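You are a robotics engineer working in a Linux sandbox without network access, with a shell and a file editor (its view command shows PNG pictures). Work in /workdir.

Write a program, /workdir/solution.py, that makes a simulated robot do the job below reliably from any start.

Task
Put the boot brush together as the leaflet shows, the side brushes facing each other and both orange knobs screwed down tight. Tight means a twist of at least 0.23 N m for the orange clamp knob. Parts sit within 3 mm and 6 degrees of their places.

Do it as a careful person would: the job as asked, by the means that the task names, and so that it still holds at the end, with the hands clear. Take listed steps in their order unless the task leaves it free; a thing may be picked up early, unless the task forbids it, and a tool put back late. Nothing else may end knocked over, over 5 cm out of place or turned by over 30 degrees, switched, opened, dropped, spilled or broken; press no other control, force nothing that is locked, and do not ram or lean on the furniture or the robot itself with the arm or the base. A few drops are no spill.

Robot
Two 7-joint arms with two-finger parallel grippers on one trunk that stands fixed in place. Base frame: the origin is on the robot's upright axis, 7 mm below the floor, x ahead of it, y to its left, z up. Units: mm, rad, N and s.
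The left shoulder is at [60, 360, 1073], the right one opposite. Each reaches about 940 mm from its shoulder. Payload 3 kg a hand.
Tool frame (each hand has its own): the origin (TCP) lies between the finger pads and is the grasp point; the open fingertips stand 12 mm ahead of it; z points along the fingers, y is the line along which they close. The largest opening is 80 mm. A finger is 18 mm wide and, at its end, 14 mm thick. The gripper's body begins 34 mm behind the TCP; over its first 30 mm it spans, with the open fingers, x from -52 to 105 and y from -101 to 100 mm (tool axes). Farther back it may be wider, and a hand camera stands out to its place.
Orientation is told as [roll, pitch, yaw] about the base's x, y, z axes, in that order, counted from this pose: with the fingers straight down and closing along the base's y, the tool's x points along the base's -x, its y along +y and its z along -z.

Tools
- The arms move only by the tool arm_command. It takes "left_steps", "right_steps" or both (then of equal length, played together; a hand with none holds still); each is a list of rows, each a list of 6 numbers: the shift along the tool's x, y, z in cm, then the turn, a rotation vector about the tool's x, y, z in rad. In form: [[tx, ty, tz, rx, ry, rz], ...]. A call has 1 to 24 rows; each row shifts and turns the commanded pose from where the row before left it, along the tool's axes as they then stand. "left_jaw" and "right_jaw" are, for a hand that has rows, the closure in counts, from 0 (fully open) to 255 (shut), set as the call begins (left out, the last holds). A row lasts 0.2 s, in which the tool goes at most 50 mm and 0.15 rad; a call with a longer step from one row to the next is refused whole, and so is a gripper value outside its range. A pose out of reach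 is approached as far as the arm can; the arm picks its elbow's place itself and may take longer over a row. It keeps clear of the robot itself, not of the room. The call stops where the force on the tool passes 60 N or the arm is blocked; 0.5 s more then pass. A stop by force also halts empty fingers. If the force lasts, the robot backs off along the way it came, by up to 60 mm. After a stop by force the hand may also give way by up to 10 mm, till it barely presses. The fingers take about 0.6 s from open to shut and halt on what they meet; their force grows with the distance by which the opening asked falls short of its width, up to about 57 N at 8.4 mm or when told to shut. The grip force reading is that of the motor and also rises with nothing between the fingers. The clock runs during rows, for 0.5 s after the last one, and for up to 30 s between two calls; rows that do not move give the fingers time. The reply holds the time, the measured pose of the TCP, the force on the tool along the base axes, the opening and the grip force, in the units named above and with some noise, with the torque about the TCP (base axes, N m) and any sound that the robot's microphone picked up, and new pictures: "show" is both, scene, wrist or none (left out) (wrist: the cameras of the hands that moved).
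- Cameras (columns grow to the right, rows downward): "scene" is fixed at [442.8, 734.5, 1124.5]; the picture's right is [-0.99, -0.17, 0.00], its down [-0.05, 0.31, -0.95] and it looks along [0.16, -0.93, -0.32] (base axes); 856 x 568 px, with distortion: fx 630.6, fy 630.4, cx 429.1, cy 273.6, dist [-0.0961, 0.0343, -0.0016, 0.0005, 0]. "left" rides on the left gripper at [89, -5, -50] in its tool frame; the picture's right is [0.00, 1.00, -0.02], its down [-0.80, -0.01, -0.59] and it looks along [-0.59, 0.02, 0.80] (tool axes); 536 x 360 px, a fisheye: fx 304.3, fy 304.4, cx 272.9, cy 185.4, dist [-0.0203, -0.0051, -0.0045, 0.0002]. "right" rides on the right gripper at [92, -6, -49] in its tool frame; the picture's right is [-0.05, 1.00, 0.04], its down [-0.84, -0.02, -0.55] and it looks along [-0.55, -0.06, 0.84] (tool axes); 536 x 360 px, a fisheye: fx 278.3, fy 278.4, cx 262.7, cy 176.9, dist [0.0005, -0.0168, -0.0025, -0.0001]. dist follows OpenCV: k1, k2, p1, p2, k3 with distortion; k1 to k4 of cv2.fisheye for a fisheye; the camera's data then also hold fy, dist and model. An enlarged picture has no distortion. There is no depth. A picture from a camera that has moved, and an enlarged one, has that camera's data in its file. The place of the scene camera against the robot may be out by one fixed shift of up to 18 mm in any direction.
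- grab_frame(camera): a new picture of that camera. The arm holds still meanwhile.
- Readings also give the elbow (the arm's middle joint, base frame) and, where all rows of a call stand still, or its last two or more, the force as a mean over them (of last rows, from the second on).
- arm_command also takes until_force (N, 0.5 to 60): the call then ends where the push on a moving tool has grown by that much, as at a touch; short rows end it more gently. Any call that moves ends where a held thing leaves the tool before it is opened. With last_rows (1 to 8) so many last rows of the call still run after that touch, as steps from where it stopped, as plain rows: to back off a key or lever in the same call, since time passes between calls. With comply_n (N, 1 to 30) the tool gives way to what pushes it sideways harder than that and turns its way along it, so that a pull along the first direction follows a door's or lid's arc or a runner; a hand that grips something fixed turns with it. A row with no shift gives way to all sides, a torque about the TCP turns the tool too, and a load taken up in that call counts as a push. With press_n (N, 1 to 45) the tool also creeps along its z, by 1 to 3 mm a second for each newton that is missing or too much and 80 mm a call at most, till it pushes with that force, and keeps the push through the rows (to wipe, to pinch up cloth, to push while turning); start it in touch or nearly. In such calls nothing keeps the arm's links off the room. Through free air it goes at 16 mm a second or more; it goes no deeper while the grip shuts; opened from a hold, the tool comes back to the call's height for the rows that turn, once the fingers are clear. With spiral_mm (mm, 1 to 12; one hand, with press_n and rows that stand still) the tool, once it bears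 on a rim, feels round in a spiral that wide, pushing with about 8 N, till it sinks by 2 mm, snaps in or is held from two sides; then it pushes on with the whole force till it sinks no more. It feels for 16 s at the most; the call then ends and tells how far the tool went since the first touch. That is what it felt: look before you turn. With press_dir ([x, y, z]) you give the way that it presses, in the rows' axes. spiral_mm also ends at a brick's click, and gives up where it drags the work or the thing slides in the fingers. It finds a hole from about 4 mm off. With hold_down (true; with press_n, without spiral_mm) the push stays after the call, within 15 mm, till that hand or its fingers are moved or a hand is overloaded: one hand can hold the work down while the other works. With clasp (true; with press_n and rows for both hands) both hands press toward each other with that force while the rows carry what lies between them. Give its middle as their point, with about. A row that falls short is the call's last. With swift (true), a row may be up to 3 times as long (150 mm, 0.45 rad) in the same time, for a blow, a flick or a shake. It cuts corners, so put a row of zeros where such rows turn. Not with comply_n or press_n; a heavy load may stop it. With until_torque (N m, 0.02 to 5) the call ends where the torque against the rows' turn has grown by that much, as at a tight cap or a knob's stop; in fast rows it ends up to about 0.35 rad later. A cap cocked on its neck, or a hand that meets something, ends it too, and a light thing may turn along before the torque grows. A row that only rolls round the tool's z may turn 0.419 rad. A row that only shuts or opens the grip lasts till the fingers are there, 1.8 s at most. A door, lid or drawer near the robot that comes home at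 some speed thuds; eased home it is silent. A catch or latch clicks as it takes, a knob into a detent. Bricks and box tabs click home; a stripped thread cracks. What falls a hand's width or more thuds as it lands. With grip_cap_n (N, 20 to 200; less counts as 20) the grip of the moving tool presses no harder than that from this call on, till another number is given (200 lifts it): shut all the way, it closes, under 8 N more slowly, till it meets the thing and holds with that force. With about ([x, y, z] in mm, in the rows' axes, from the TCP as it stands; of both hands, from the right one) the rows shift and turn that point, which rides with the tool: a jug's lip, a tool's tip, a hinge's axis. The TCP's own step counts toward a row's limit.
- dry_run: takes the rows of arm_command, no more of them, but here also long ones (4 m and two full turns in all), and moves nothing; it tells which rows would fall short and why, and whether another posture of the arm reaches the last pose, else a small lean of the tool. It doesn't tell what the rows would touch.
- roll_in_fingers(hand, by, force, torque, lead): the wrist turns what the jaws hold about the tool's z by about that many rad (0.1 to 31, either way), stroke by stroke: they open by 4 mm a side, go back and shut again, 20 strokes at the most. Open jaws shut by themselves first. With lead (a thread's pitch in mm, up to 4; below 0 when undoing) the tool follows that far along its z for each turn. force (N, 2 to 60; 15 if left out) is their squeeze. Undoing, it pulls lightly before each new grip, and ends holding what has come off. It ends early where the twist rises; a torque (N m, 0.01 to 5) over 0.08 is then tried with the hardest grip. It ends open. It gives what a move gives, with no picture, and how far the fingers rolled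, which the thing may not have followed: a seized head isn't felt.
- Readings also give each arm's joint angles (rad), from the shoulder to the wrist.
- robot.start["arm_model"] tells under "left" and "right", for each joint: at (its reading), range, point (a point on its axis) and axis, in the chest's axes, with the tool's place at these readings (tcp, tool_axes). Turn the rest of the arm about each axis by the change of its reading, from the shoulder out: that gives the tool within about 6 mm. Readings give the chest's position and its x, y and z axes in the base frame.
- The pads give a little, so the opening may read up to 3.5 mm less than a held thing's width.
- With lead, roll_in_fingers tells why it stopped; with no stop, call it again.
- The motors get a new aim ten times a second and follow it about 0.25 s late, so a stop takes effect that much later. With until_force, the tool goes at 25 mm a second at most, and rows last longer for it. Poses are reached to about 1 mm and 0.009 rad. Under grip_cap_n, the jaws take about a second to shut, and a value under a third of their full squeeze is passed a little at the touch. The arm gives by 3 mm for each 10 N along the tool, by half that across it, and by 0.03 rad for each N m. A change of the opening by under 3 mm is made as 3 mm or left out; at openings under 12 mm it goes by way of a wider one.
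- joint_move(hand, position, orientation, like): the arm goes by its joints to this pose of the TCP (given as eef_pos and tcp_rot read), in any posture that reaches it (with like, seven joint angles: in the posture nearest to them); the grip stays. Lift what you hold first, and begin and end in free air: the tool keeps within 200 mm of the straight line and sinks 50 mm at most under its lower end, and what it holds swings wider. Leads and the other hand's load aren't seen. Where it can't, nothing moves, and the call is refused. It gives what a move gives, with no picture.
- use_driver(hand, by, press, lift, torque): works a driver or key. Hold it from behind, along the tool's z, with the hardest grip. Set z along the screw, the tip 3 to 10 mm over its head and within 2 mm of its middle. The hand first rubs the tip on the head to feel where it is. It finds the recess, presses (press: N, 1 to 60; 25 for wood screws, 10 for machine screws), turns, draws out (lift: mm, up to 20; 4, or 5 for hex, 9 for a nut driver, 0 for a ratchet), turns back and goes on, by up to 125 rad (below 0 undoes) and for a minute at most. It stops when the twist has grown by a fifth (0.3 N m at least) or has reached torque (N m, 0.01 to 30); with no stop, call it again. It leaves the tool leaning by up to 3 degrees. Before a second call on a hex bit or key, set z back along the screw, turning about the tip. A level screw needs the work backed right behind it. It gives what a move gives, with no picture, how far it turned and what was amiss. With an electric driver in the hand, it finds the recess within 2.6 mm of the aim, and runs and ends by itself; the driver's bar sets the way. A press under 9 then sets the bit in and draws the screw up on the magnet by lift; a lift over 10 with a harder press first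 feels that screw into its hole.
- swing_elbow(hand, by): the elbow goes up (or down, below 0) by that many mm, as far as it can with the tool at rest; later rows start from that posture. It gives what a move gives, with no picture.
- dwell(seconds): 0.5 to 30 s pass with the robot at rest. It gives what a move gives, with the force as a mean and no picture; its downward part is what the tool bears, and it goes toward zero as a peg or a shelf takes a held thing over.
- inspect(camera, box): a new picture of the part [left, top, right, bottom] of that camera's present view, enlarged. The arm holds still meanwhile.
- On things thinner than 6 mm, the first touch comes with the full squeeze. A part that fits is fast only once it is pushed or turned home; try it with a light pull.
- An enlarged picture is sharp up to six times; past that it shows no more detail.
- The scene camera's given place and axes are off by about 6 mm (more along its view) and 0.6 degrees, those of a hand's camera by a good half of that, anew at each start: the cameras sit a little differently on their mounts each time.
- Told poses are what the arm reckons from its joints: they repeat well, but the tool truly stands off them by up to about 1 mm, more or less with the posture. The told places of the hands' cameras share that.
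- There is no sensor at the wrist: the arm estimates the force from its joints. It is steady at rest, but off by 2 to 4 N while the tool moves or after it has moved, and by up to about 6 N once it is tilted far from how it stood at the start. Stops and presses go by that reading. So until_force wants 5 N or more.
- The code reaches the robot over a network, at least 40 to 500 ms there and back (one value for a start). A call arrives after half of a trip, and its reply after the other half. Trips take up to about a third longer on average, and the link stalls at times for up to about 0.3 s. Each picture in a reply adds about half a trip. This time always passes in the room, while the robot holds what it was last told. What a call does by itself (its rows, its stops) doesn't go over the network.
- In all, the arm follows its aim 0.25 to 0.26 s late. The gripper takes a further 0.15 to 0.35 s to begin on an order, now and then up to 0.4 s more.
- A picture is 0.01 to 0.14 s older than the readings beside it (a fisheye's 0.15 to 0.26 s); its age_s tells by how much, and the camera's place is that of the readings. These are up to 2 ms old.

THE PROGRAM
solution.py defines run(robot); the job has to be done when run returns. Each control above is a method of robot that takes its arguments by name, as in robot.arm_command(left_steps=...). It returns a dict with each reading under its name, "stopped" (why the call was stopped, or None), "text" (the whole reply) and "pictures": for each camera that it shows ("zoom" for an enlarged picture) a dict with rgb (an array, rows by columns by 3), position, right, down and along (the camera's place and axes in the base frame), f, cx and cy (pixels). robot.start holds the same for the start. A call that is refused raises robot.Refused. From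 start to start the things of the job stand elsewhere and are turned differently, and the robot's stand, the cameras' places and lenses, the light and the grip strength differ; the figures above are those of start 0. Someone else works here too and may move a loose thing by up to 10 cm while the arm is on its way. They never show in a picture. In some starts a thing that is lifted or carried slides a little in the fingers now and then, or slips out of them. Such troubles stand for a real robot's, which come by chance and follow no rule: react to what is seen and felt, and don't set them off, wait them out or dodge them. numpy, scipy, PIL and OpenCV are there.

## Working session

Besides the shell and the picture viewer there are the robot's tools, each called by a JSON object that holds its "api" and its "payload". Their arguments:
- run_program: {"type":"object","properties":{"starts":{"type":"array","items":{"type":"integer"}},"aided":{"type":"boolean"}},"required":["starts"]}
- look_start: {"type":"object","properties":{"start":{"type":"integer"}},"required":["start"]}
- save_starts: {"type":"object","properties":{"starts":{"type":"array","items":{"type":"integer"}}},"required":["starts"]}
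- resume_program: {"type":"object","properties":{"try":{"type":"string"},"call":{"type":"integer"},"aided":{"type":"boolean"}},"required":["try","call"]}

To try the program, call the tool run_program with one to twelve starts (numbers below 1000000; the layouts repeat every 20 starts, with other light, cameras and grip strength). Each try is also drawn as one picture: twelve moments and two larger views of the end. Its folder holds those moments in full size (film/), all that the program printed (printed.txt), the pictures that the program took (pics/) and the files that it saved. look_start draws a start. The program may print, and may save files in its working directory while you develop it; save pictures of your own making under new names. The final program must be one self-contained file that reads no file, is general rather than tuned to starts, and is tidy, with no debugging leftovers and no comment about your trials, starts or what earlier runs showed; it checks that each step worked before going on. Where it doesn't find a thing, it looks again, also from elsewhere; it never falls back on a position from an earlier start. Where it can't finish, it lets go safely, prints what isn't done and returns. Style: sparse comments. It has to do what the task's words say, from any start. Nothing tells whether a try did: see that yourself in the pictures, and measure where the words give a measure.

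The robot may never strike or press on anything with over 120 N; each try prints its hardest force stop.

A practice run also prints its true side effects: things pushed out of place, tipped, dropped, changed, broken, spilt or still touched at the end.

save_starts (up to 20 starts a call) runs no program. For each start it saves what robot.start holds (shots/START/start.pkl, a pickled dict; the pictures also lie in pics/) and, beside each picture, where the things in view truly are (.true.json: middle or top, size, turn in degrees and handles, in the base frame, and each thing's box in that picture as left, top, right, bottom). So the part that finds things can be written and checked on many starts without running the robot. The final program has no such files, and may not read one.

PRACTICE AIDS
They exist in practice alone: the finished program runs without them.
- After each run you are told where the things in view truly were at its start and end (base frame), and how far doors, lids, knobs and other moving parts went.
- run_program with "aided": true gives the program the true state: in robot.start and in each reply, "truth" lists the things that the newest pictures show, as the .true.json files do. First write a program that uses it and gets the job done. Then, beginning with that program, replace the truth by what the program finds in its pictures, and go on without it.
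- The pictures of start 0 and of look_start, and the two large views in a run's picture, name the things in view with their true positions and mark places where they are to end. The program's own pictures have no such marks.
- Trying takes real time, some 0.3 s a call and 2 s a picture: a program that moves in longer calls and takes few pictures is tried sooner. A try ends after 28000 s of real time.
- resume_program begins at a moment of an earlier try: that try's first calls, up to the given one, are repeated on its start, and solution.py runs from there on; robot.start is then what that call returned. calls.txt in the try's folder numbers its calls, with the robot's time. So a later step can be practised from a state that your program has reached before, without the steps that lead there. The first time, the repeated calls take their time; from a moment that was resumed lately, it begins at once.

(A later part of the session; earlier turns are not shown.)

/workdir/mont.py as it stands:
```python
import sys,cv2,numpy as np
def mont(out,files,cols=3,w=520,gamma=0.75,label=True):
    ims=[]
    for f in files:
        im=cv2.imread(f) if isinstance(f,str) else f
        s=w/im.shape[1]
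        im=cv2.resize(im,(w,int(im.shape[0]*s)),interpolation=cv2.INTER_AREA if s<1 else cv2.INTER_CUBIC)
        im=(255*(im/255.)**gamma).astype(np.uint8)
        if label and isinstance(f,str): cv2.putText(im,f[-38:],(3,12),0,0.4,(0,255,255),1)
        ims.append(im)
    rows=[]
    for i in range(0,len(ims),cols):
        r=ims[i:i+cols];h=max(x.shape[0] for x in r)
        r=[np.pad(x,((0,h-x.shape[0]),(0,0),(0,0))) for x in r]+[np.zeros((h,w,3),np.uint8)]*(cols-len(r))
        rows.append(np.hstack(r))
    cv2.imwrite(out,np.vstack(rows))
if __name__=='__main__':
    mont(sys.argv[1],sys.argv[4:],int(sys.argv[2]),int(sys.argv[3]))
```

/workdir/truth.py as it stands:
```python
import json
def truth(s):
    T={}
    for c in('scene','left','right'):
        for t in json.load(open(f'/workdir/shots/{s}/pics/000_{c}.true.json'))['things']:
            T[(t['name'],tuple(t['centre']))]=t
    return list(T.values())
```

```bash
cd /workdir && cat src/g_plan.py src/h_job.py
```

```text
# ---------------------------------------------------------------- choosing grasps

# Height of the grasp point on each upright part, and the height of its foot when it first meets its seat.
GRIP_HEIGHT = {"tread brush": 21.5, "riser": 37.0, "side brush": 20.0, "knob": 16.0}
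ENTRY = {"tread brush": RIM, "riser": STUD, "side brush": STUD, "knob": STUD}
PALM = 31.0


class Grasp:
    def __init__(self, arm, part, pose, roll, width, cost):
        self.arm, self.part, self.width, self.cost = arm, part, width, cost
        self.grip = inverse(pose) @ part.pose
        self.pose = pose @ nudge([0, 0, 0, roll, 0, 0])
        self.opening = min(80.0, width + 7 + 50 * abs(roll))

    @property
    def square(self):
        return self.grip[2, 2] < -0.995


def lowest_on(seated, grip, table):
    """The tool's pose when it has put the part into its seat as far as the posts let it."""
    pose = seated.pose @ inverse(grip)
    if seated.kind == "riser":
        return at_height(pose, max(pose[2, 3], table + STUD * seated.scale - PALM + 25 * norm(pose[:2, 2])))
    return pose


class Planner:
    def __init__(self, bench):
        self.bench, self.mishaps = bench, []

    def grasps(self, part, plain=False):
        """Ways to take the part that are in reach and touch nothing else, best first."""
        points, corners = self.bench.points(part), np.concatenate(part.corners()) - part.centre
        points = points[np.linalg.norm(points - part.centre, axis=1) < 240]
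        centre = (*part.centre[:2], part.pose[2, 3] + GRIP_HEIGHT[part.kind] * part.scale)
        turns = np.arange(0.5, 8) * np.pi / 4 if part.kind == "knob" else np.arange(4) * np.pi / 2
        found = []
        for turn in turns:
            middle = tool_pose(centre, yaw_of(part.pose) + turn)
            length, width = np.ptp(corners @ middle[:3, :2], axis=0) + part.solids[0].bevel
            if width > 70:
                continue
            shifts = [s for s in (0, 15, -15, 30, -30, 45, -45) if abs(s) < max(1, length / 2 - 15)]
            variants = list(itertools.product(shifts, (0, 0.25, -0.25, 0.5, -0.5), (0, 0.15, -0.15)))
            for shift, pitch, roll in variants[:1] if plain else variants:
                pose = middle @ nudge([shift, 0, 0, 0, pitch, 0])
                pose = at_height(pose, max(pose[2, 3], self.bench.table + 14.5 + 6 * abs(pitch) + 45 * abs(roll)))
                cost = 0.15 * abs(shift) + 16 * abs(pitch) + 60 * abs(roll)
                options = [Grasp(arm, part, pose, roll, width, cost) for arm in self.bench.arms]
                found += [g for g in options if g.arm.reaches(g.pose) and self.rate(g, points)]
        return sorted(found, key=lambda grasp: grasp.cost)

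    def rate(self, grasp, points):
        arm, pose = grasp.arm, grasp.pose
        room = clearance(hand_boxes(pose, grasp.opening), points)
        grasp.opening = min(80.0, grasp.opening + np.clip(room, 0, 12))
        way = inverse(arm.pose) @ pose
        grasp.cost += (max(0, 12 - room) + 0.2 * max(0, 15 - arm.spare_reach(pose)) - arm.sign * pose[1, 3] / 100
                       + min(3, norm(way[:2, 3]) / 20) + norm(rotvec(way)))
        grasp.cost += 8 * sum(arm is old.arm and norm((pose - old.pose) * [60, 60, 60, 1]) < 14 for old in self.mishaps)
        return room > 1

    def direct(self, grasps, seats):
        """The best grasp from which the part can go straight into one of the seats."""
        best, least = None, np.inf
        for grasp in grasps:
            if not grasp.square or grasp.cost >= least:
                continue
            points = self.bench.points(grasp.part)
            for seat in seats:
                for seated in seat.parts(self.bench.base):
                    pose = lowest_on(seated, grasp.grip, self.bench.table)
                    if not grasp.arm.reaches(pose):
                        continue
                    room = clearance(hand_boxes(pose, grasp.width + 5), points)
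                    cost = grasp.cost + max(0, 3 - room) + 0.2 * max(0, 25 - grasp.arm.spare_reach(pose))
                    if seat.kind == "knob":
                        cost += 2.6 - grasp.arm.wrist_turn(pose)
                    if room > -1 and cost < least:
                        best, least = (grasp, seat, seated), cost
        return best

    def free_places(self, part, turns):
        """Bare places on the table for the part, nearest first."""
        inner = ndimage.binary_erosion(self.bench.room.top, iterations=4)
        points = self.bench.points(part)
        spots = grid((400, -360), (760, 360), 24)
        for spot in spots[np.argsort(np.linalg.norm(spots - part.centre[:2], axis=1))]:
            for turn in turns:
                moved = part.at(flat(0, 0, 0, turn) @ part.pose).resting(*spot, self.bench.table)
                if inner[cell_of(np.concatenate(moved.corners()))].all() and clearance(moved.boxes(), points) > 24:
                    yield moved

    def can_set_down(self, grasp, moved):
        pose = moved.pose @ inverse(grasp.grip)
        return (grasp.arm.reaches(pose)
                and clearance(hand_boxes(pose, grasp.width + 16), self.bench.points(grasp.part)) > 8)

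    def relay(self, part, grasps, seats):
        """A grasp and a place on the table from where the part can go on to a seat."""
        chosen = [g for arm in self.bench.arms for g in [g for g in grasps if g.arm is arm][:4]]
        if not chosen:
            return None
        for moved in self.free_places(part, np.array([0, 1, -1, 2, -2, 4]) * np.pi / 4):
            grasp = min((g for g in chosen if self.can_set_down(g, moved)), key=lambda g: g.cost, default=None)
            if grasp and (not seats or self.direct(self.grasps(moved, plain=True), seats)):
                return grasp, None, moved
        return None

    def next_move(self, parts, seats):
        """A grasp, the seat that it serves (or None) and the part where it is to be put."""
        grasps = {part: self.grasps(part) for part in parts}
        easy = [grasp for ways in grasps.values() for grasp in ways if grasp.cost < ways[0].cost + 8]
        move = self.direct(sorted(easy, key=lambda grasp: grasp.cost), seats)
        for part in parts:
            move = move or self.relay(part, grasps[part], seats) or self.direct(grasps[part], seats)
        for part in parts:
            for other in sorted(self.bench.loose, key=lambda p: clearance(part.boxes(), p.surface()))[1:3]:
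                move = move or self.relay(other, self.grasps(other), [])
        if not move:
            raise Failed(f"no way to take the {parts[0].kind}")
        return move

    def post_reach(self, base):
        """Spare reach of the better arm at the worse post."""
        tips = apply(base.pose, np.array([[POST_X, 0, STUD], [-POST_X, 0, STUD]]) * base.scale)
        return min(max((arm.spare_reach(tool_pose(tip)) for arm in self.bench.arms if arm.sign * tip[1] > -150))
                   for tip in tips)

    def base_move(self):
        """A grasp on a post and the shortest slide of the base that brings both posts within reach."""
        base = self.bench.base
        points, moves = np.concatenate([self.bench.room.obstacles] + [p.surface() for p in self.bench.loose]), []
        for shift in sorted(grid((-44, -44, 0), (44, 44, 0), 4), key=norm):
            moved = base.at(frame(shift) @ base.pose)
            if norm(shift) < 45 and self.post_reach(moved) > 4 and clearance(moved.boxes(), points) > 4:
                moves.append(moved)
        if not moves:
            raise Failed("a post is out of reach")
        moved = max(moves, key=lambda move: min(self.post_reach(move), 14))
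        for x, quarter, arm in itertools.product((POST_X, -POST_X), (0, 2, 1, 3), self.bench.arms):
            pose = base.pose @ tool_pose(np.array([x, 0, SHOULDER - 10]) * base.scale, quarter * np.pi / 2)
            grasp = Grasp(arm, base, pose, 0, 13 * base.scale, 0)
            if arm.reaches(pose) and self.rate(grasp, points) and self.can_set_down(grasp, moved):
                return grasp, moved
        raise Failed("a post is out of reach")


# ---------------------------------------------------------------- the job

ORDER = ("tread brush", "riser", "side brush", "knob")
THREAD_PITCH = 1.25
WRIST_GIVE = 0.03
TIGHT = 0.45


class Job:
    def __init__(self, robot):
        self.bench = Bench(robot)
        self.planner = Planner(self.bench)
        self.grasp = None

    def undone(self):
        return [seat.kind for kind in ORDER for seat in self.bench.open_seats(kind)]

    def work(self):
        bench, surveyed, setbacks = self.bench, False, 0
        for _ in range(60):
            try:
                if not surveyed:
                    self.let_go()
                    bench.survey(np.random.default_rng(setbacks).uniform(-40, 20, 2) * (setbacks > 0))
                    surveyed = True
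                if not self.undone():
                    return
                self.step(self.undone()[0])
            except Failed as setback:
                print(f"Looking again: {setback}")
                self.planner.mishaps += [self.grasp] if self.grasp else []
                self.grasp, surveyed, setbacks = None, False, setbacks + 1
                if setbacks > 14:
                    return

    def step(self, kind):
        bench = self.bench
        if kind != ORDER[0] and self.planner.post_reach(bench.base) < 4:
            self.slide_base(*self.planner.base_move())
            return
        parts = [part for part in bench.loose if part.kind == kind]
        if not parts:
            raise Failed(f"no {kind} in sight")
        grasp, seat, target = self.approach(parts, bench.open_seats(kind))
        self.take(grasp)
        bench.loose.remove(grasp.part)
        if seat:
            self.fit(grasp.arm, seat, target)
        else:
            self.set_down(grasp.arm, target)

    def approach(self, parts, seats):
        """Hovers over the next part to take, and plans again from a close look at it."""
        bench = self.bench
        grasp = self.planner.next_move(parts, seats)[0]
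        for _ in range(4):
            self.grasp, arm, part = grasp, grasp.arm, grasp.part
            bench.make_way(arm)
            arm.jaw(grasp.opening)
            bench.travel(arm, at_height(grasp.pose, max(bench.table + 80, grasp.pose[2, 3] + 45)))
            fit = Fit(part, [arm.look()], LEVEL_SPREAD[part.kind], bench.boxes(part))
            if fit.support < 0.6:
                raise Failed(f"the {part.kind} is not where it was")
            part.pose = fit.part.pose
            grasp, seat, target = self.planner.next_move([part] if part in parts else parts, seats)
            way = inverse(arm.pose) @ at_height(grasp.pose, arm.pose[2, 3])
            if grasp.arm is arm and grasp.part is part and norm(way[:3, 3]) < 20 and norm(rotvec(way)) < 0.5:
                return grasp, seat, target
        raise Failed(f"no steady view of the {parts[0].kind}")

    def take(self, grasp):
        self.grasp, arm = grasp, grasp.arm
        arm.jaw(grasp.opening)
        arm.go(at_height(grasp.pose, arm.aim[2, 3]), guard=12)
        arm.go(grasp.pose, guard=10)
        short = (inverse(arm.pose) @ grasp.pose)[:3, 3] * [1, 0, 1]
        arm.jaw(0)
        if abs(arm.width - grasp.width) > 3.5:
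            raise Failed(f"the fingers did not close on the {grasp.part.kind}")
        arm.held = grasp.part.at(frame(short) @ grasp.grip)

    def release(self, arm):
        """Opens as far as there is room and backs away upward."""
        room = clearance(hand_boxes(arm.pose, arm.width + 5)[:6], self.bench.points())
        arm.jaw(arm.width + 5 + np.clip(2 * room - 2, 0, 11))
        arm.held = None
        arm.go(raised(arm.aim, 30), 8)
        arm.go(at_height(arm.aim, max(arm.aim[2, 3], self.bench.table + 160)), 25)

    def set_down(self, arm, target):
        goal = target.pose @ inverse(arm.held.pose)
        self.bench.travel(arm, raised(goal, 40))
        arm.move(raised(goal, 8), guard=8) or arm.move(raised(goal, -1.5), 1.5, guard=6)
        self.release(arm)
        self.bench.loose.append(target)

    def slide_base(self, grasp, moved):
        bench, arm = self.bench, grasp.arm
        bench.make_way(arm)
        arm.jaw(grasp.opening)
        bench.travel(arm, raised(grasp.pose, 60))
        if not bench.track_base([arm.look()]):
            raise Failed("the base is not where it was")
        grasp.pose = bench.base.pose @ inverse(grasp.grip)
        self.take(grasp)
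        arm.held = None
        arm.go(moved.pose @ inverse(grasp.grip), guard=25)
        bench.base = moved
        arm.jaw(30)
        self.release(arm)
        if not bench.track_base([bench.look_at(arm, moved.centre, 0)], 12):
            raise Failed("the base did not follow")

    def let_go(self):
        """Frees the hands, laying down what they hold."""
        for arm in self.bench.arms:
            if arm.held and arm.width > 8:
                try:
                    self.lay_aside(arm)
                except Failed as setback:
                    print(f"Letting go where it is: {setback}")
            if arm.held or arm.pose[2, 3] < self.bench.table + 150:
                self.release(arm)

    def lay_aside(self, arm):
        upright = tool_pose(arm.pose[:3, 3], lean_and_yaw(arm.pose)[1])
        part = arm.held.at(arm.pose @ arm.held.pose)
        grasp = Grasp(arm, part, arm.pose, 0, arm.width, 0)
        for target in self.planner.free_places(part, (0, 0.8, -0.8)):
            if self.planner.can_set_down(grasp, target):
                return self.set_down(arm, target)
        raise Failed("no free place on the table")

    def check_hold(self, arm, view):
        """Measures how the part sits in the fingers."""
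        part, axes = arm.held.at(view.tool @ arm.held.pose), view.tool[:3, :3]
        if arm.width < 8:
            raise Failed(f"the {part.kind} slipped out")
        firm = Fit(part, [view], (2, 1, 0, 0, 0, 0), axes=axes)
        slid = Fit(part, [view], (10, 1, 10, 0, 0.25, 0), axes=axes)
        fit = slid if slid.support > firm.support + 0.15 else firm
        if fit.support < 0.5:
            raise Failed(f"the {part.kind} has shifted in the fingers")
        arm.held = part.at(inverse(view.tool) @ fit.part.pose)
        return fit.part

    def line_up(self, arm, seat, target):
        """Holds the part just over its seat, going by views that show both."""
        bench = self.bench
        foot = bench.table + ENTRY[seat.kind] * target.scale + 18
        bench.travel(arm, at_height(target.pose, foot) @ inverse(arm.held.pose))
        for _ in range(4):
            view = arm.look()
            if not bench.track_base([view], boxes=self.check_hold(arm, view).boxes(2)):
                raise Failed("the base is not where it was")
            target = seat.nearest(bench.base, target.pose)
            goal = at_height(target.pose, foot) @ inverse(arm.held.pose)
            error = norm((goal - arm.pose)[:2, 3])
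            arm.go(goal, guard=12)
            if error < 2:
                break
        return target

    def fit(self, arm, seat, target):
        bench = self.bench
        for _ in range(3):
            target = self.line_up(arm, seat, target)
            hover = arm.aim
            if self.start_knob(arm, target) if seat.kind == "knob" else self.insert(arm, target):
                break
            arm.go(at_height(arm.aim, hover[2, 3]), 5)
        else:
            raise Failed(f"the {seat.kind} did not go into its seat")
        if seat.kind == "knob":
            self.screw_down(arm, target)
        self.release(arm)
        self.check_seat(arm, seat)

    def feel_in(self, arm, radius):
        arm.command([STILL] * 5, press_n=9, spiral_mm=radius, press_dir=(-arm.aim[2, :3]).tolist())

    def insert(self, arm, target):
        depth = lowest_on(target, arm.held.pose, self.bench.table)[2, 3]
        beyond = 0 if target.kind == "riser" else 2.5
        for radius in (2, 3, 4, None):
            arm.move(at_height(arm.aim, depth - beyond), 2, guard=7)
            if arm.pose[2, 3] < depth + (1.8 if target.kind == "tread brush" else 6):
                return True
            if radius:
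                self.feel_in(arm, radius)
        return False

    def start_knob(self, arm, target):
        """Sets the knob on its stud; it sinks by about 3 mm when the stud enters it."""
        tip = (at_height(target.pose, self.bench.table + STUD * target.scale) @ inverse(arm.held.pose))[2, 3]
        arm.move(at_height(arm.aim, tip + 5), guard=7)
        for radius in (3, 4, None):
            if not arm.move(at_height(arm.aim, tip - 9), 1, guard=6):
                return False
            if arm.pose[2, 3] < tip - 1.8:
                return True
            if radius:
                self.feel_in(arm, radius)
        return False

    def turn(self, arm, angle, step, **options):
        """Rolls the wrist the tightening way; gives how far it got and whether it was stopped."""
        count = int(np.ceil(abs(angle) / step))
        before = arm.wrist_turn(arm.pose)
        stopped = arm.command([[0, 0, 0, 0, 0, angle / count]] * count, **options)
        return before - arm.wrist_turn(arm.pose), stopped

    def regrip(self, arm, foot):
        """Lets go of the knob, winds the wrist back by whole flats and takes it again."""
        width = arm.width
        arm.go(at_height(arm.aim, arm.pose[2, 3]), 2)
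        arm.jaw(width + 14)
        axis = apply(arm.aim, arm.held.centre)
        arm.go(tool_pose((*axis[:2], foot + 18.5), lean_and_yaw(arm.aim)[1]), 3)
        flats = int((2.55 - arm.wrist_turn(arm.pose)) / (np.pi / 4))
        if flats:
            self.turn(arm, -flats * np.pi / 4, 0.4)
        arm.held = arm.held.at(frame((0, 0, 18.5), DOWN))
        arm.jaw(0)
        if abs(arm.width - width) > 3.5:
            raise Failed("the knob came off its stud")

    def screw_down(self, arm, target):
        foot = self.bench.table + (STUD - 3) * target.scale
        for _ in range(40):
            room = arm.wrist_turn(arm.pose) + 2.55
            if room < 0.8:
                self.regrip(arm, max(foot, target.pose[2, 3]))
                continue
            step = 0.4 if foot > target.pose[2, 3] + 2.5 else 0.12
            turned, stiff = self.turn(arm, min(room, 23.9 * step), step, press_n=6, until_torque=0.35)
            foot -= turned * THREAD_PITCH / (2 * np.pi)
            if foot < target.pose[2, 3] - 3:
                break
            if stiff and foot < target.pose[2, 3] + 2.5:
                self.regrip(arm, max(foot, target.pose[2, 3]))
                if self.tighten(arm):
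                    return
        raise Failed("the knob did not get tight")

    def tighten(self, arm):
        """Turns on in small steps while pressing the base down; the wrist's give backs the noisy torque reading."""
        lag, twists = -0.003, []
        for count in range(1, 9):
            lag += 0.1 - self.turn(arm, 0.1, 0.05, press_n=14)[0]
            twists.append(0.7 * lag / WRIST_GIVE + 0.3 * arm.twist)
            tight = count >= 3 and np.mean(twists[-3:]) > TIGHT
            if tight or count >= 3 and np.mean(twists[-3:]) < 0.15:
                break
        arm.go(at_height(arm.aim, arm.pose[2, 3]), 2)
        return tight

    def check_seat(self, arm, seat):
        bench = self.bench
        views = [arm.look(), bench.look_at(arm, bench.base.centre, np.clip(arm.wrist_turn(arm.pose), -1.5, 1.5))]
        if not bench.track_base(views, 15, seat.parts(bench.base)[0].boxes(2)):
            raise Failed("the base is not where it was")
        seated = seat.parts(bench.base)[0]
        fit = Fit(seated, views, (4, 4, 4, 0, 0, 0.4 if seat.kind == "knob" else 0.12), bench.boxes(bench.base))
        error = inverse(seated.pose) @ fit.part.pose
        if fit.support < 0.5 or norm(error[:3, 3]) > 2.5:
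            raise Failed(f"the {seat.kind} does not sit right")
        seat.filled = True

    def withdraw(self):
        self.let_go()
        for arm in self.bench.arms:
            self.bench.park(arm)


def run(robot):
    job = Job(robot)
    job.work()
    job.withdraw()
    if job.undone():
        print("Not fitted: " + ", ".join(job.undone()))
```

```bash
cd /workdir && cat dev.py off.py sf.py; cat t6.py; ls runs; nproc; free -g
```

```text
import time as _time, pickle as _pickle, traceback as _tb, sys as _sys
np.set_printoptions(suppress=True, linewidth=250, legacy="1.25")
_run = run
def run(robot):
    f = open('log.txt', 'w'); S = {'t': 0, 'n': 0, 'truth': {}}; fits = []
    def log(*a): print('%d|%.0f' % (S['n'], S['t']), *a, file=f, flush=True)
    def ps(p): return '%s y%.1f t%.1f' % (np.round(p[:3, 3], 1), np.degrees(yaw_of(p)), np.degrees(tilt_of(p)))
    class Proxy:
        def __getattr__(s, k):
            v = getattr(robot, k)
            if k in ('start', 'Refused'): return v
            def call(**kw):
                r = v(**kw); S['n'] += 1; S['t'] = r.get('time_s', S['t'])
                if 'truth' in r and k == 'grab_frame': S['truth'] = r['truth']
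                if k == 'grab_frame':
                    for p in r['pictures'].values(): p['call'] = S['n']
                if k == 'arm_command':
                    sd = 'left' if 'left_steps' in kw else 'right'
                    o = {a: b for a, b in kw.items() if 'steps' not in a and a != 'press_dir'}
                    extra = [l for l in r['text'].split('\n') if not l.startswith(('left', 'right', 'chest', 'time', 'stopped'))]
                    log('   cmd', sd[0], len(kw[sd + '_steps']), o or '', r[sd + '_eef_pos'], r[sd + '_tcp_rot'], 'F', r[sd + '_ft_force'], 'Tz', r[sd + '_ft_torque'][2], 'w', r[sd + '_grip_width'], (r['stopped'] or '')[:110], extra or '')
                return r
            return call
    def wrapm(cls, name, show=lambda r: ''):
        g = getattr(cls, name)
        def w(self, *a, **k):
            log('>', name, *[x.side if isinstance(x, Arm) else x.kind if isinstance(x, Seat) else x.kind + ps(x.pose) if isinstance(x, Part) else x if isinstance(x, str) else '' for x in a]); t = _time.time()
            try: r = g(self, *a, **k)
            except Failed as e: log('! FAILED', name, e); raise
            if show(r) or _time.time() - t > 1e9: log('<', name, show(r))
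            return r
        setattr(cls, name, w)
    for n, v in list(vars(Job).items()):
        if callable(v) and n not in ('__init__', 'undone', 'turn', 'work'): wrapm(Job, n, lambda r: str(r) if isinstance(r, (bool, np.bool_)) else '')
    wrapm(Bench, 'survey')
    wrapm(Planner, 'next_move', lambda m: '%s cost %.1f open %.0f at %s lean %s -> %s %s' % (m[0].arm.side, m[0].cost, m[0].opening, np.round(m[0].pose[:3, 3]), np.round(lean_and_yaw(m[0].pose)[0], 2), 'seat' if m[1] else 'RELAY', ps(m[2].pose)))
    fi = Fit.__init__; KN = {'base': 'brush base', 'tread brush': 'tread', 'riser': 'riser', 'side brush': 'side brush', 'knob': 'knob'}
    def finit(self, part, views, spread, others=(), axes=np.eye(3), **k):
        p0 = part.pose.copy(); fi(self, part, views, spread, others, axes, **k)
        who = _sys._getframe(1).f_code.co_name
        T = [t for t in S['truth'] if KN[part.kind] in t['name']]; e = ''
        if T:
            t = min(T, key=lambda t: norm(self.part.centre - t['centre']))
            e = 'ERR %s %.1f tilt %s' % (np.round(self.part.centre - t['centre'], 1), np.degrees(wrap(yaw_of(self.part.pose) - np.radians(t['yaw']), np.pi / 4 if part.kind == 'knob' else np.pi)), t.get('tilt'))
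        d = np.r_[(self.part.centre - apply(p0, (part.low + part.high) / 2)) @ axes, np.degrees(rotvec(self.part.pose @ inverse(p0)) @ axes)]
        log('  fit#%d' % len(fits), who, part.kind, 'sup %.2f n %d' % (self.support, self.count), 'd', np.round(d, 1), ps(self.part.pose), e)
        fits.append(dict(who=who, kind=part.kind, p0=p0, pose=self.part.pose.copy(), scale=self.part.scale, spread=spread, others=list(others), axes=axes, support=self.support, truth=T,
                         views=[(v.lens['call'], v.arm.side, v.width, v.arm.camera_error, v.arm.mount) for v in views]))
    Fit.__init__ = finit
    said = []
    import builtins
    globals()['print'] = lambda *a, **k: builtins.print(*a, **k) if k else said.append(a[0])
    try: _run(Proxy())
    except Exception: log(_tb.format_exc()); print(_tb.format_exc()[-400:])
    _pickle.dump(fits, open('fits.pkl', 'wb'))
    builtins.print(len(said), '; '.join(dict.fromkeys(x.replace('Looking again: ', '')[-60:] for x in said))[-330:])
import glob,json,re,os,time
for f in sorted(glob.glob('/workdir/src/[a-z]_*.py')): exec(compile(open(f).read(),f,'exec'))
from mont import mont
from truth import truth
np.set_printoptions(suppress=True,linewidth=200,legacy="1.25")
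class FakeArm:
    def __init__(s,side): s.side=side;s.width=80;s.camera_error=np.eye(4);s.mount=None
def loadpic(f):
    c=json.load(open(f[:-4]+'.json'));c['rgb']=cv2.imread(f)[:,:,::-1].copy();return c
def load_run(d):
    import pickle
    n=int(re.search(r'start(\d+)',d).group(1))
    st=pickle.load(open(f'/workdir/shots/{n}/start.pkl','rb'))
    arms={k:FakeArm(k) for k in('left','right')};V=[]
    for f in sorted(glob.glob(d+'/pics/*t.png')):
        a=arms[f[:-4].split('_')[-1]];v=View(loadpic(f),a);v.name=f
        if a.mount is None:a.mount=inverse(tool_pose(st[a.side+'_eef_pos'],*st[a.side+'_tcp_rot'][::-1]))@v.told
        V.append(v)
    return n,arms,V
KN={'boot brush base':'base','flat tread brush':'tread brush','black riser':'riser','dark side brush':'side brush','orange clamp knob':'knob'}
def true_parts(n):
    T=truth(n%20);s=[t for t in T if t['name']=='boot brush base'][0]['size'][0]/240;o=[]
    for t in T:
        if t['name'] in KN:
            k=KN[t['name']];p=flat(*t['centre'][:2],t['foot_top_z'][0],np.radians(t['yaw']))
            if k=='side brush':p=p@flat(-13*s,0,0)
            o.append(Part(k,p,s))
    return o
def draw(view,parts,others=(),z=2):
    im=cv2.resize(view.rgb.astype(np.uint8)[:,:,::-1],None,fx=z,fy=z,interpolation=cv2.INTER_CUBIC)
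    for p in parts:
        o=Outline(p,view,.5,others)
        if not len(o.points):continue
        o.lock();ag=o.agreement(p.pose,p.scale,view.camera)
        for u,a in zip(o.pixels,ag):cv2.circle(im,tuple(np.rint((u+.5)*z-.5).astype(int)),z-0,(0,255,255) if a else (0,0,255),-1)
    return im
import pickle,functools
@functools.lru_cache(None)
def fits_of(d):return pickle.load(open(d+'/fits.pkl','rb'))
def views_of(d,f):
    V=[]
    for call,side,w,E,M in f['views']:
        a=FakeArm(side);a.width,a.camera_error,a.mount=w,E,M
        V.append(View(loadpic(picmap(d)[call]),a))
    return V
def showfits(items,out='tmp/a.png',cols=3,w=620,k=-1):
    ims=[]
    for d,i in items:
        f=fits_of(d)[i];im=draw(views_of(d,f)[k],[Part(f['kind'],f['pose'],f['scale'])],f['others'])
        cv2.putText(im,'%s #%d %.2f'%(d[-8:],i,f['support']),(5,25),0,.9,(255,255,0),2);ims.append(im)
    mont(out,ims,cols,w)
@functools.lru_cache(None)
def picmap(d):
    C=[int(l.split()[0]) for l in open(d+'/calls.txt') if 'grab_frame' in l]
    P=sorted((f for f in glob.glob(d+'/pics/*.png') if '/000_' not in f),key=lambda f:int(os.path.basename(f).split('_')[0]))
    return dict(zip(C[len(C)-len(P):],P))
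from off import *
import sys
# sf.py run start:idx ...
showfits([('runs/%s_start%s'%(sys.argv[1],a.split(':')[0]),int(a.split(':')[1])) for a in sys.argv[2:]])
from off import *
import pickle
class R:
    def __init__(s,n):s.start=pickle.load(open(f'shots/{n}/start.pkl','rb'))
    def grab_frame(s,camera):return s.start
import sys
for n in map(int,sys.argv[1:]) if sys.argv[1:] else range(20):
    t=time.time();j=Job(R(n));b=j.bench;P=true_parts(n);b.base=[p for p in P if p.kind=='base'][0];b.loose=[p for p in P if p.kind!='base'];b.table=b.base.pose[2,3]
    d=glob.glob(f'runs/00[89]_start{n}')
    if d:
        _,arms,V=load_run(sorted(d)[-1]);V=V[:6]
        for v in V:classify(v,grid((400,-300,b.table),(760,300,b.table),15),())
        b.room=Room(V,b.table,P)
    else:
        b.room=Room.__new__(Room);b.room.obstacles=np.zeros((0,3));b.room.top=(AREA[...,0]>400)&(abs(AREA[...,1])<300)
    o=[]
    for i in range(20):
        if not j.undone():break
        k=j.undone()[0]
        try:
            if k!=ORDER[0] and j.planner.post_reach(b.base)<4:
                g,m=j.planner.base_move();o.append('BASE%s'%(m.pose-b.base.pose)[:2,3]);b.base=m;continue
            g,seat,tg=j.planner.next_move([p for p in b.loose if p.kind==k],b.open_seats(k))
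        except (Failed,IndexError) as e:o.append('FAIL %s'%e);break
        b.loose.remove(g.part);l=norm(lean_and_yaw(g.pose)[0])
        o.append('%s%s%.0f%s%s'%(g.part.kind[0],g.arm.side[0].upper(),g.cost,'/%.2f'%l if l>.01 else '','' if seat else '*'))
        if seat:seat.filled=True
        else:b.loose.append(tg)
    print(n,*o,'%.0fs'%(time.time()-t))
002_start0
004_start3
005_start3
006_start3
007_start3
008_start0
008_start15
008_start5
008_start9
009_start1
009_start10
009_start12
009_start15
009_start17
009_start18
009_start2
009_start4
009_start6
009_start7
009_start8
009_start9
010_start3
011_start3
012_start3
013_start3
014_start3
015_start3
016_start3
017_start11
017_start13
017_start3
017_start8
2
               total        used        free      shared  buff/cache   available
Mem:               3           0           3           0           0           3
Swap:              0           0           0
```

```bash
cd /workdir && for s in 3 8 11 13; do echo == $s; grep -n "FAILED" runs/017_start$s/log.txt | grep -v "FAILED step\|FAILED fit" | cut -c1-150 | head -20; tail -1 runs/017_start$s/log.txt | cut -c1-100; done
```

```text
== 3
79:42|105 ! FAILED line_up the base is not where it was
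139:74|183 ! FAILED line_up stopped in row 2 (right hand): the held thing left the tool; the commanded pose is now the measured one
199:106|260 ! FAILED line_up stopped in row 3 (right hand): the force on the tool changed by as much as was asked; the commanded pose now lies on the 
260:138|337 ! FAILED line_up stopped in row 3 (right hand): the force on the tool changed by as much as was asked; the commanded pose now lies on the 
322:170|415 ! FAILED line_up stopped in row 3 (left hand): the force on the tool changed by as much as was asked; the commanded pose now lies on the r
385:203|494 ! FAILED line_up stopped in row 3 (right hand): the force on the tool changed by as much as was asked; the commanded pose now lies on the 
447:235|570 ! FAILED line_up stopped in row 3 (right hand): the force on the tool changed by as much as was asked; the commanded pose now lies on the 
509:267|646 ! FAILED line_up stopped in row 3 (left hand): the force on the tool changed by as much as was asked; the commanded pose now lies on the r
560:293|707 ! FAILED approach the tread brush is not where it was
613:320|771 ! FAILED line_up stopped in row 3 (right hand): the force on the tool changed by as much as was asked; the commanded pose now lies on the 
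674:352|849 ! FAILED line_up stopped in row 3 (left hand): the force on the tool changed by as much as was asked; the commanded pose now lies on the r
725:378|912 ! FAILED approach the tread brush is not where it was
778:404|971 ! FAILED line_up stopped in row 3 (right hand): the force on the tool changed by as much as was asked; the commanded pose now lies on the 
840:436|1048 ! FAILED line_up stopped in row 3 (right hand): the force on the tool changed by as much as was asked; the commanded pose now lies on the
902:468|1124 ! FAILED line_up stopped in row 3 (left hand): the force on the tool changed by as much as was asked; the commanded pose now lies on the 
477|1148    cmd l 15  [488.4, 420.4, 1069.2] [-0.002, 0.396, 0.005] F [-0.1, 2.1, 1.2] Tz 0.13 w 57.
== 8
75:43|90 ! FAILED line_up the base is not where it was
136:77|157 ! FAILED line_up the base is not where it was
197:110|223 ! FAILED line_up the base is not where it was
260:144|294 ! FAILED line_up the base is not where it was
306:170|346 ! FAILED approach the tread brush is not where it was
357:197|397 ! FAILED line_up the base is not where it was
417:230|465 ! FAILED line_up the base is not where it was
478:264|534 ! FAILED line_up the base is not where it was
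540:298|604 ! FAILED check_hold the tread brush has shifted in the fingers
541:298|604 ! FAILED line_up the tread brush has shifted in the fingers
602:332|673 ! FAILED line_up the base is not where it was
669:368|743 ! FAILED line_up the base is not where it was
731:402|812 ! FAILED line_up the base is not where it was
778:428|862 ! FAILED approach the tread brush is not where it was
830:456|914 ! FAILED check_hold the tread brush has shifted in the fingers
831:456|914 ! FAILED line_up the tread brush has shifted in the fingers
891:489|980 ! FAILED line_up the base is not where it was
498|1003    cmd l 21  [489.7, 420.1, 1070.6] [0.0, 0.401, 0.0] F [0.0, -1.9, 1.2] Tz -0.06 w 59.2  
== 11
77:42|87 ! FAILED line_up the base is not where it was
141:77|163 ! FAILED line_up the base is not where it was
205:112|236 ! FAILED line_up the base is not where it was
252:138|288 ! FAILED approach the tread brush is not where it was
305:165|338 ! FAILED line_up the base is not where it was
368:199|406 ! FAILED line_up the base is not where it was
432:234|480 ! FAILED line_up the base is not where it was
495:268|548 ! FAILED line_up the base is not where it was
557:302|617 ! FAILED line_up the base is not where it was
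620:336|684 ! FAILED line_up the base is not where it was
683:370|755 ! FAILED line_up the base is not where it was
784:425|874 ! FAILED line_up the base is not where it was
846:459|945 ! FAILED line_up the base is not where it was
910:494|1019 ! FAILED line_up the base is not where it was
974:529|1090 ! FAILED line_up the base is not where it was
538|1111    cmd l 10  [490.4, 420.5, 1069.8] [0.0, 0.4, 0.002] F [0.6, 1.1, 1.3] Tz 0.16 w 59.0  
== 13
78:43|99 ! FAILED line_up the base is not where it was
141:77|173 ! FAILED line_up the base is not where it was
205:111|251 ! FAILED line_up the base is not where it was
269:144|322 ! FAILED line_up the base is not where it was
370:199|442 ! FAILED line_up the base is not where it was
432:233|515 ! FAILED line_up the base is not where it was
497:267|592 ! FAILED line_up the base is not where it was
559:301|668 ! FAILED line_up the base is not where it was
620:334|740 ! FAILED line_up the base is not where it was
851:464|1027 ! FAILED line_up the base is not where it was
954:520|1146 ! FAILED line_up the base is not where it was
1015:554|1215 ! FAILED line_up the base is not where it was
1075:589|1290 ! FAILED line_up the base is not where it was
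1134:623|1364 ! FAILED line_up the base is not where it was
1195:658|1441 ! FAILED line_up the base is not where it was
667|1464    cmd l 9  [489.5, 419.7, 1069.2] [0.0, 0.398, 0.0] F [1.5, -0.6, -0.1] Tz -0.01 w 46.2  
```

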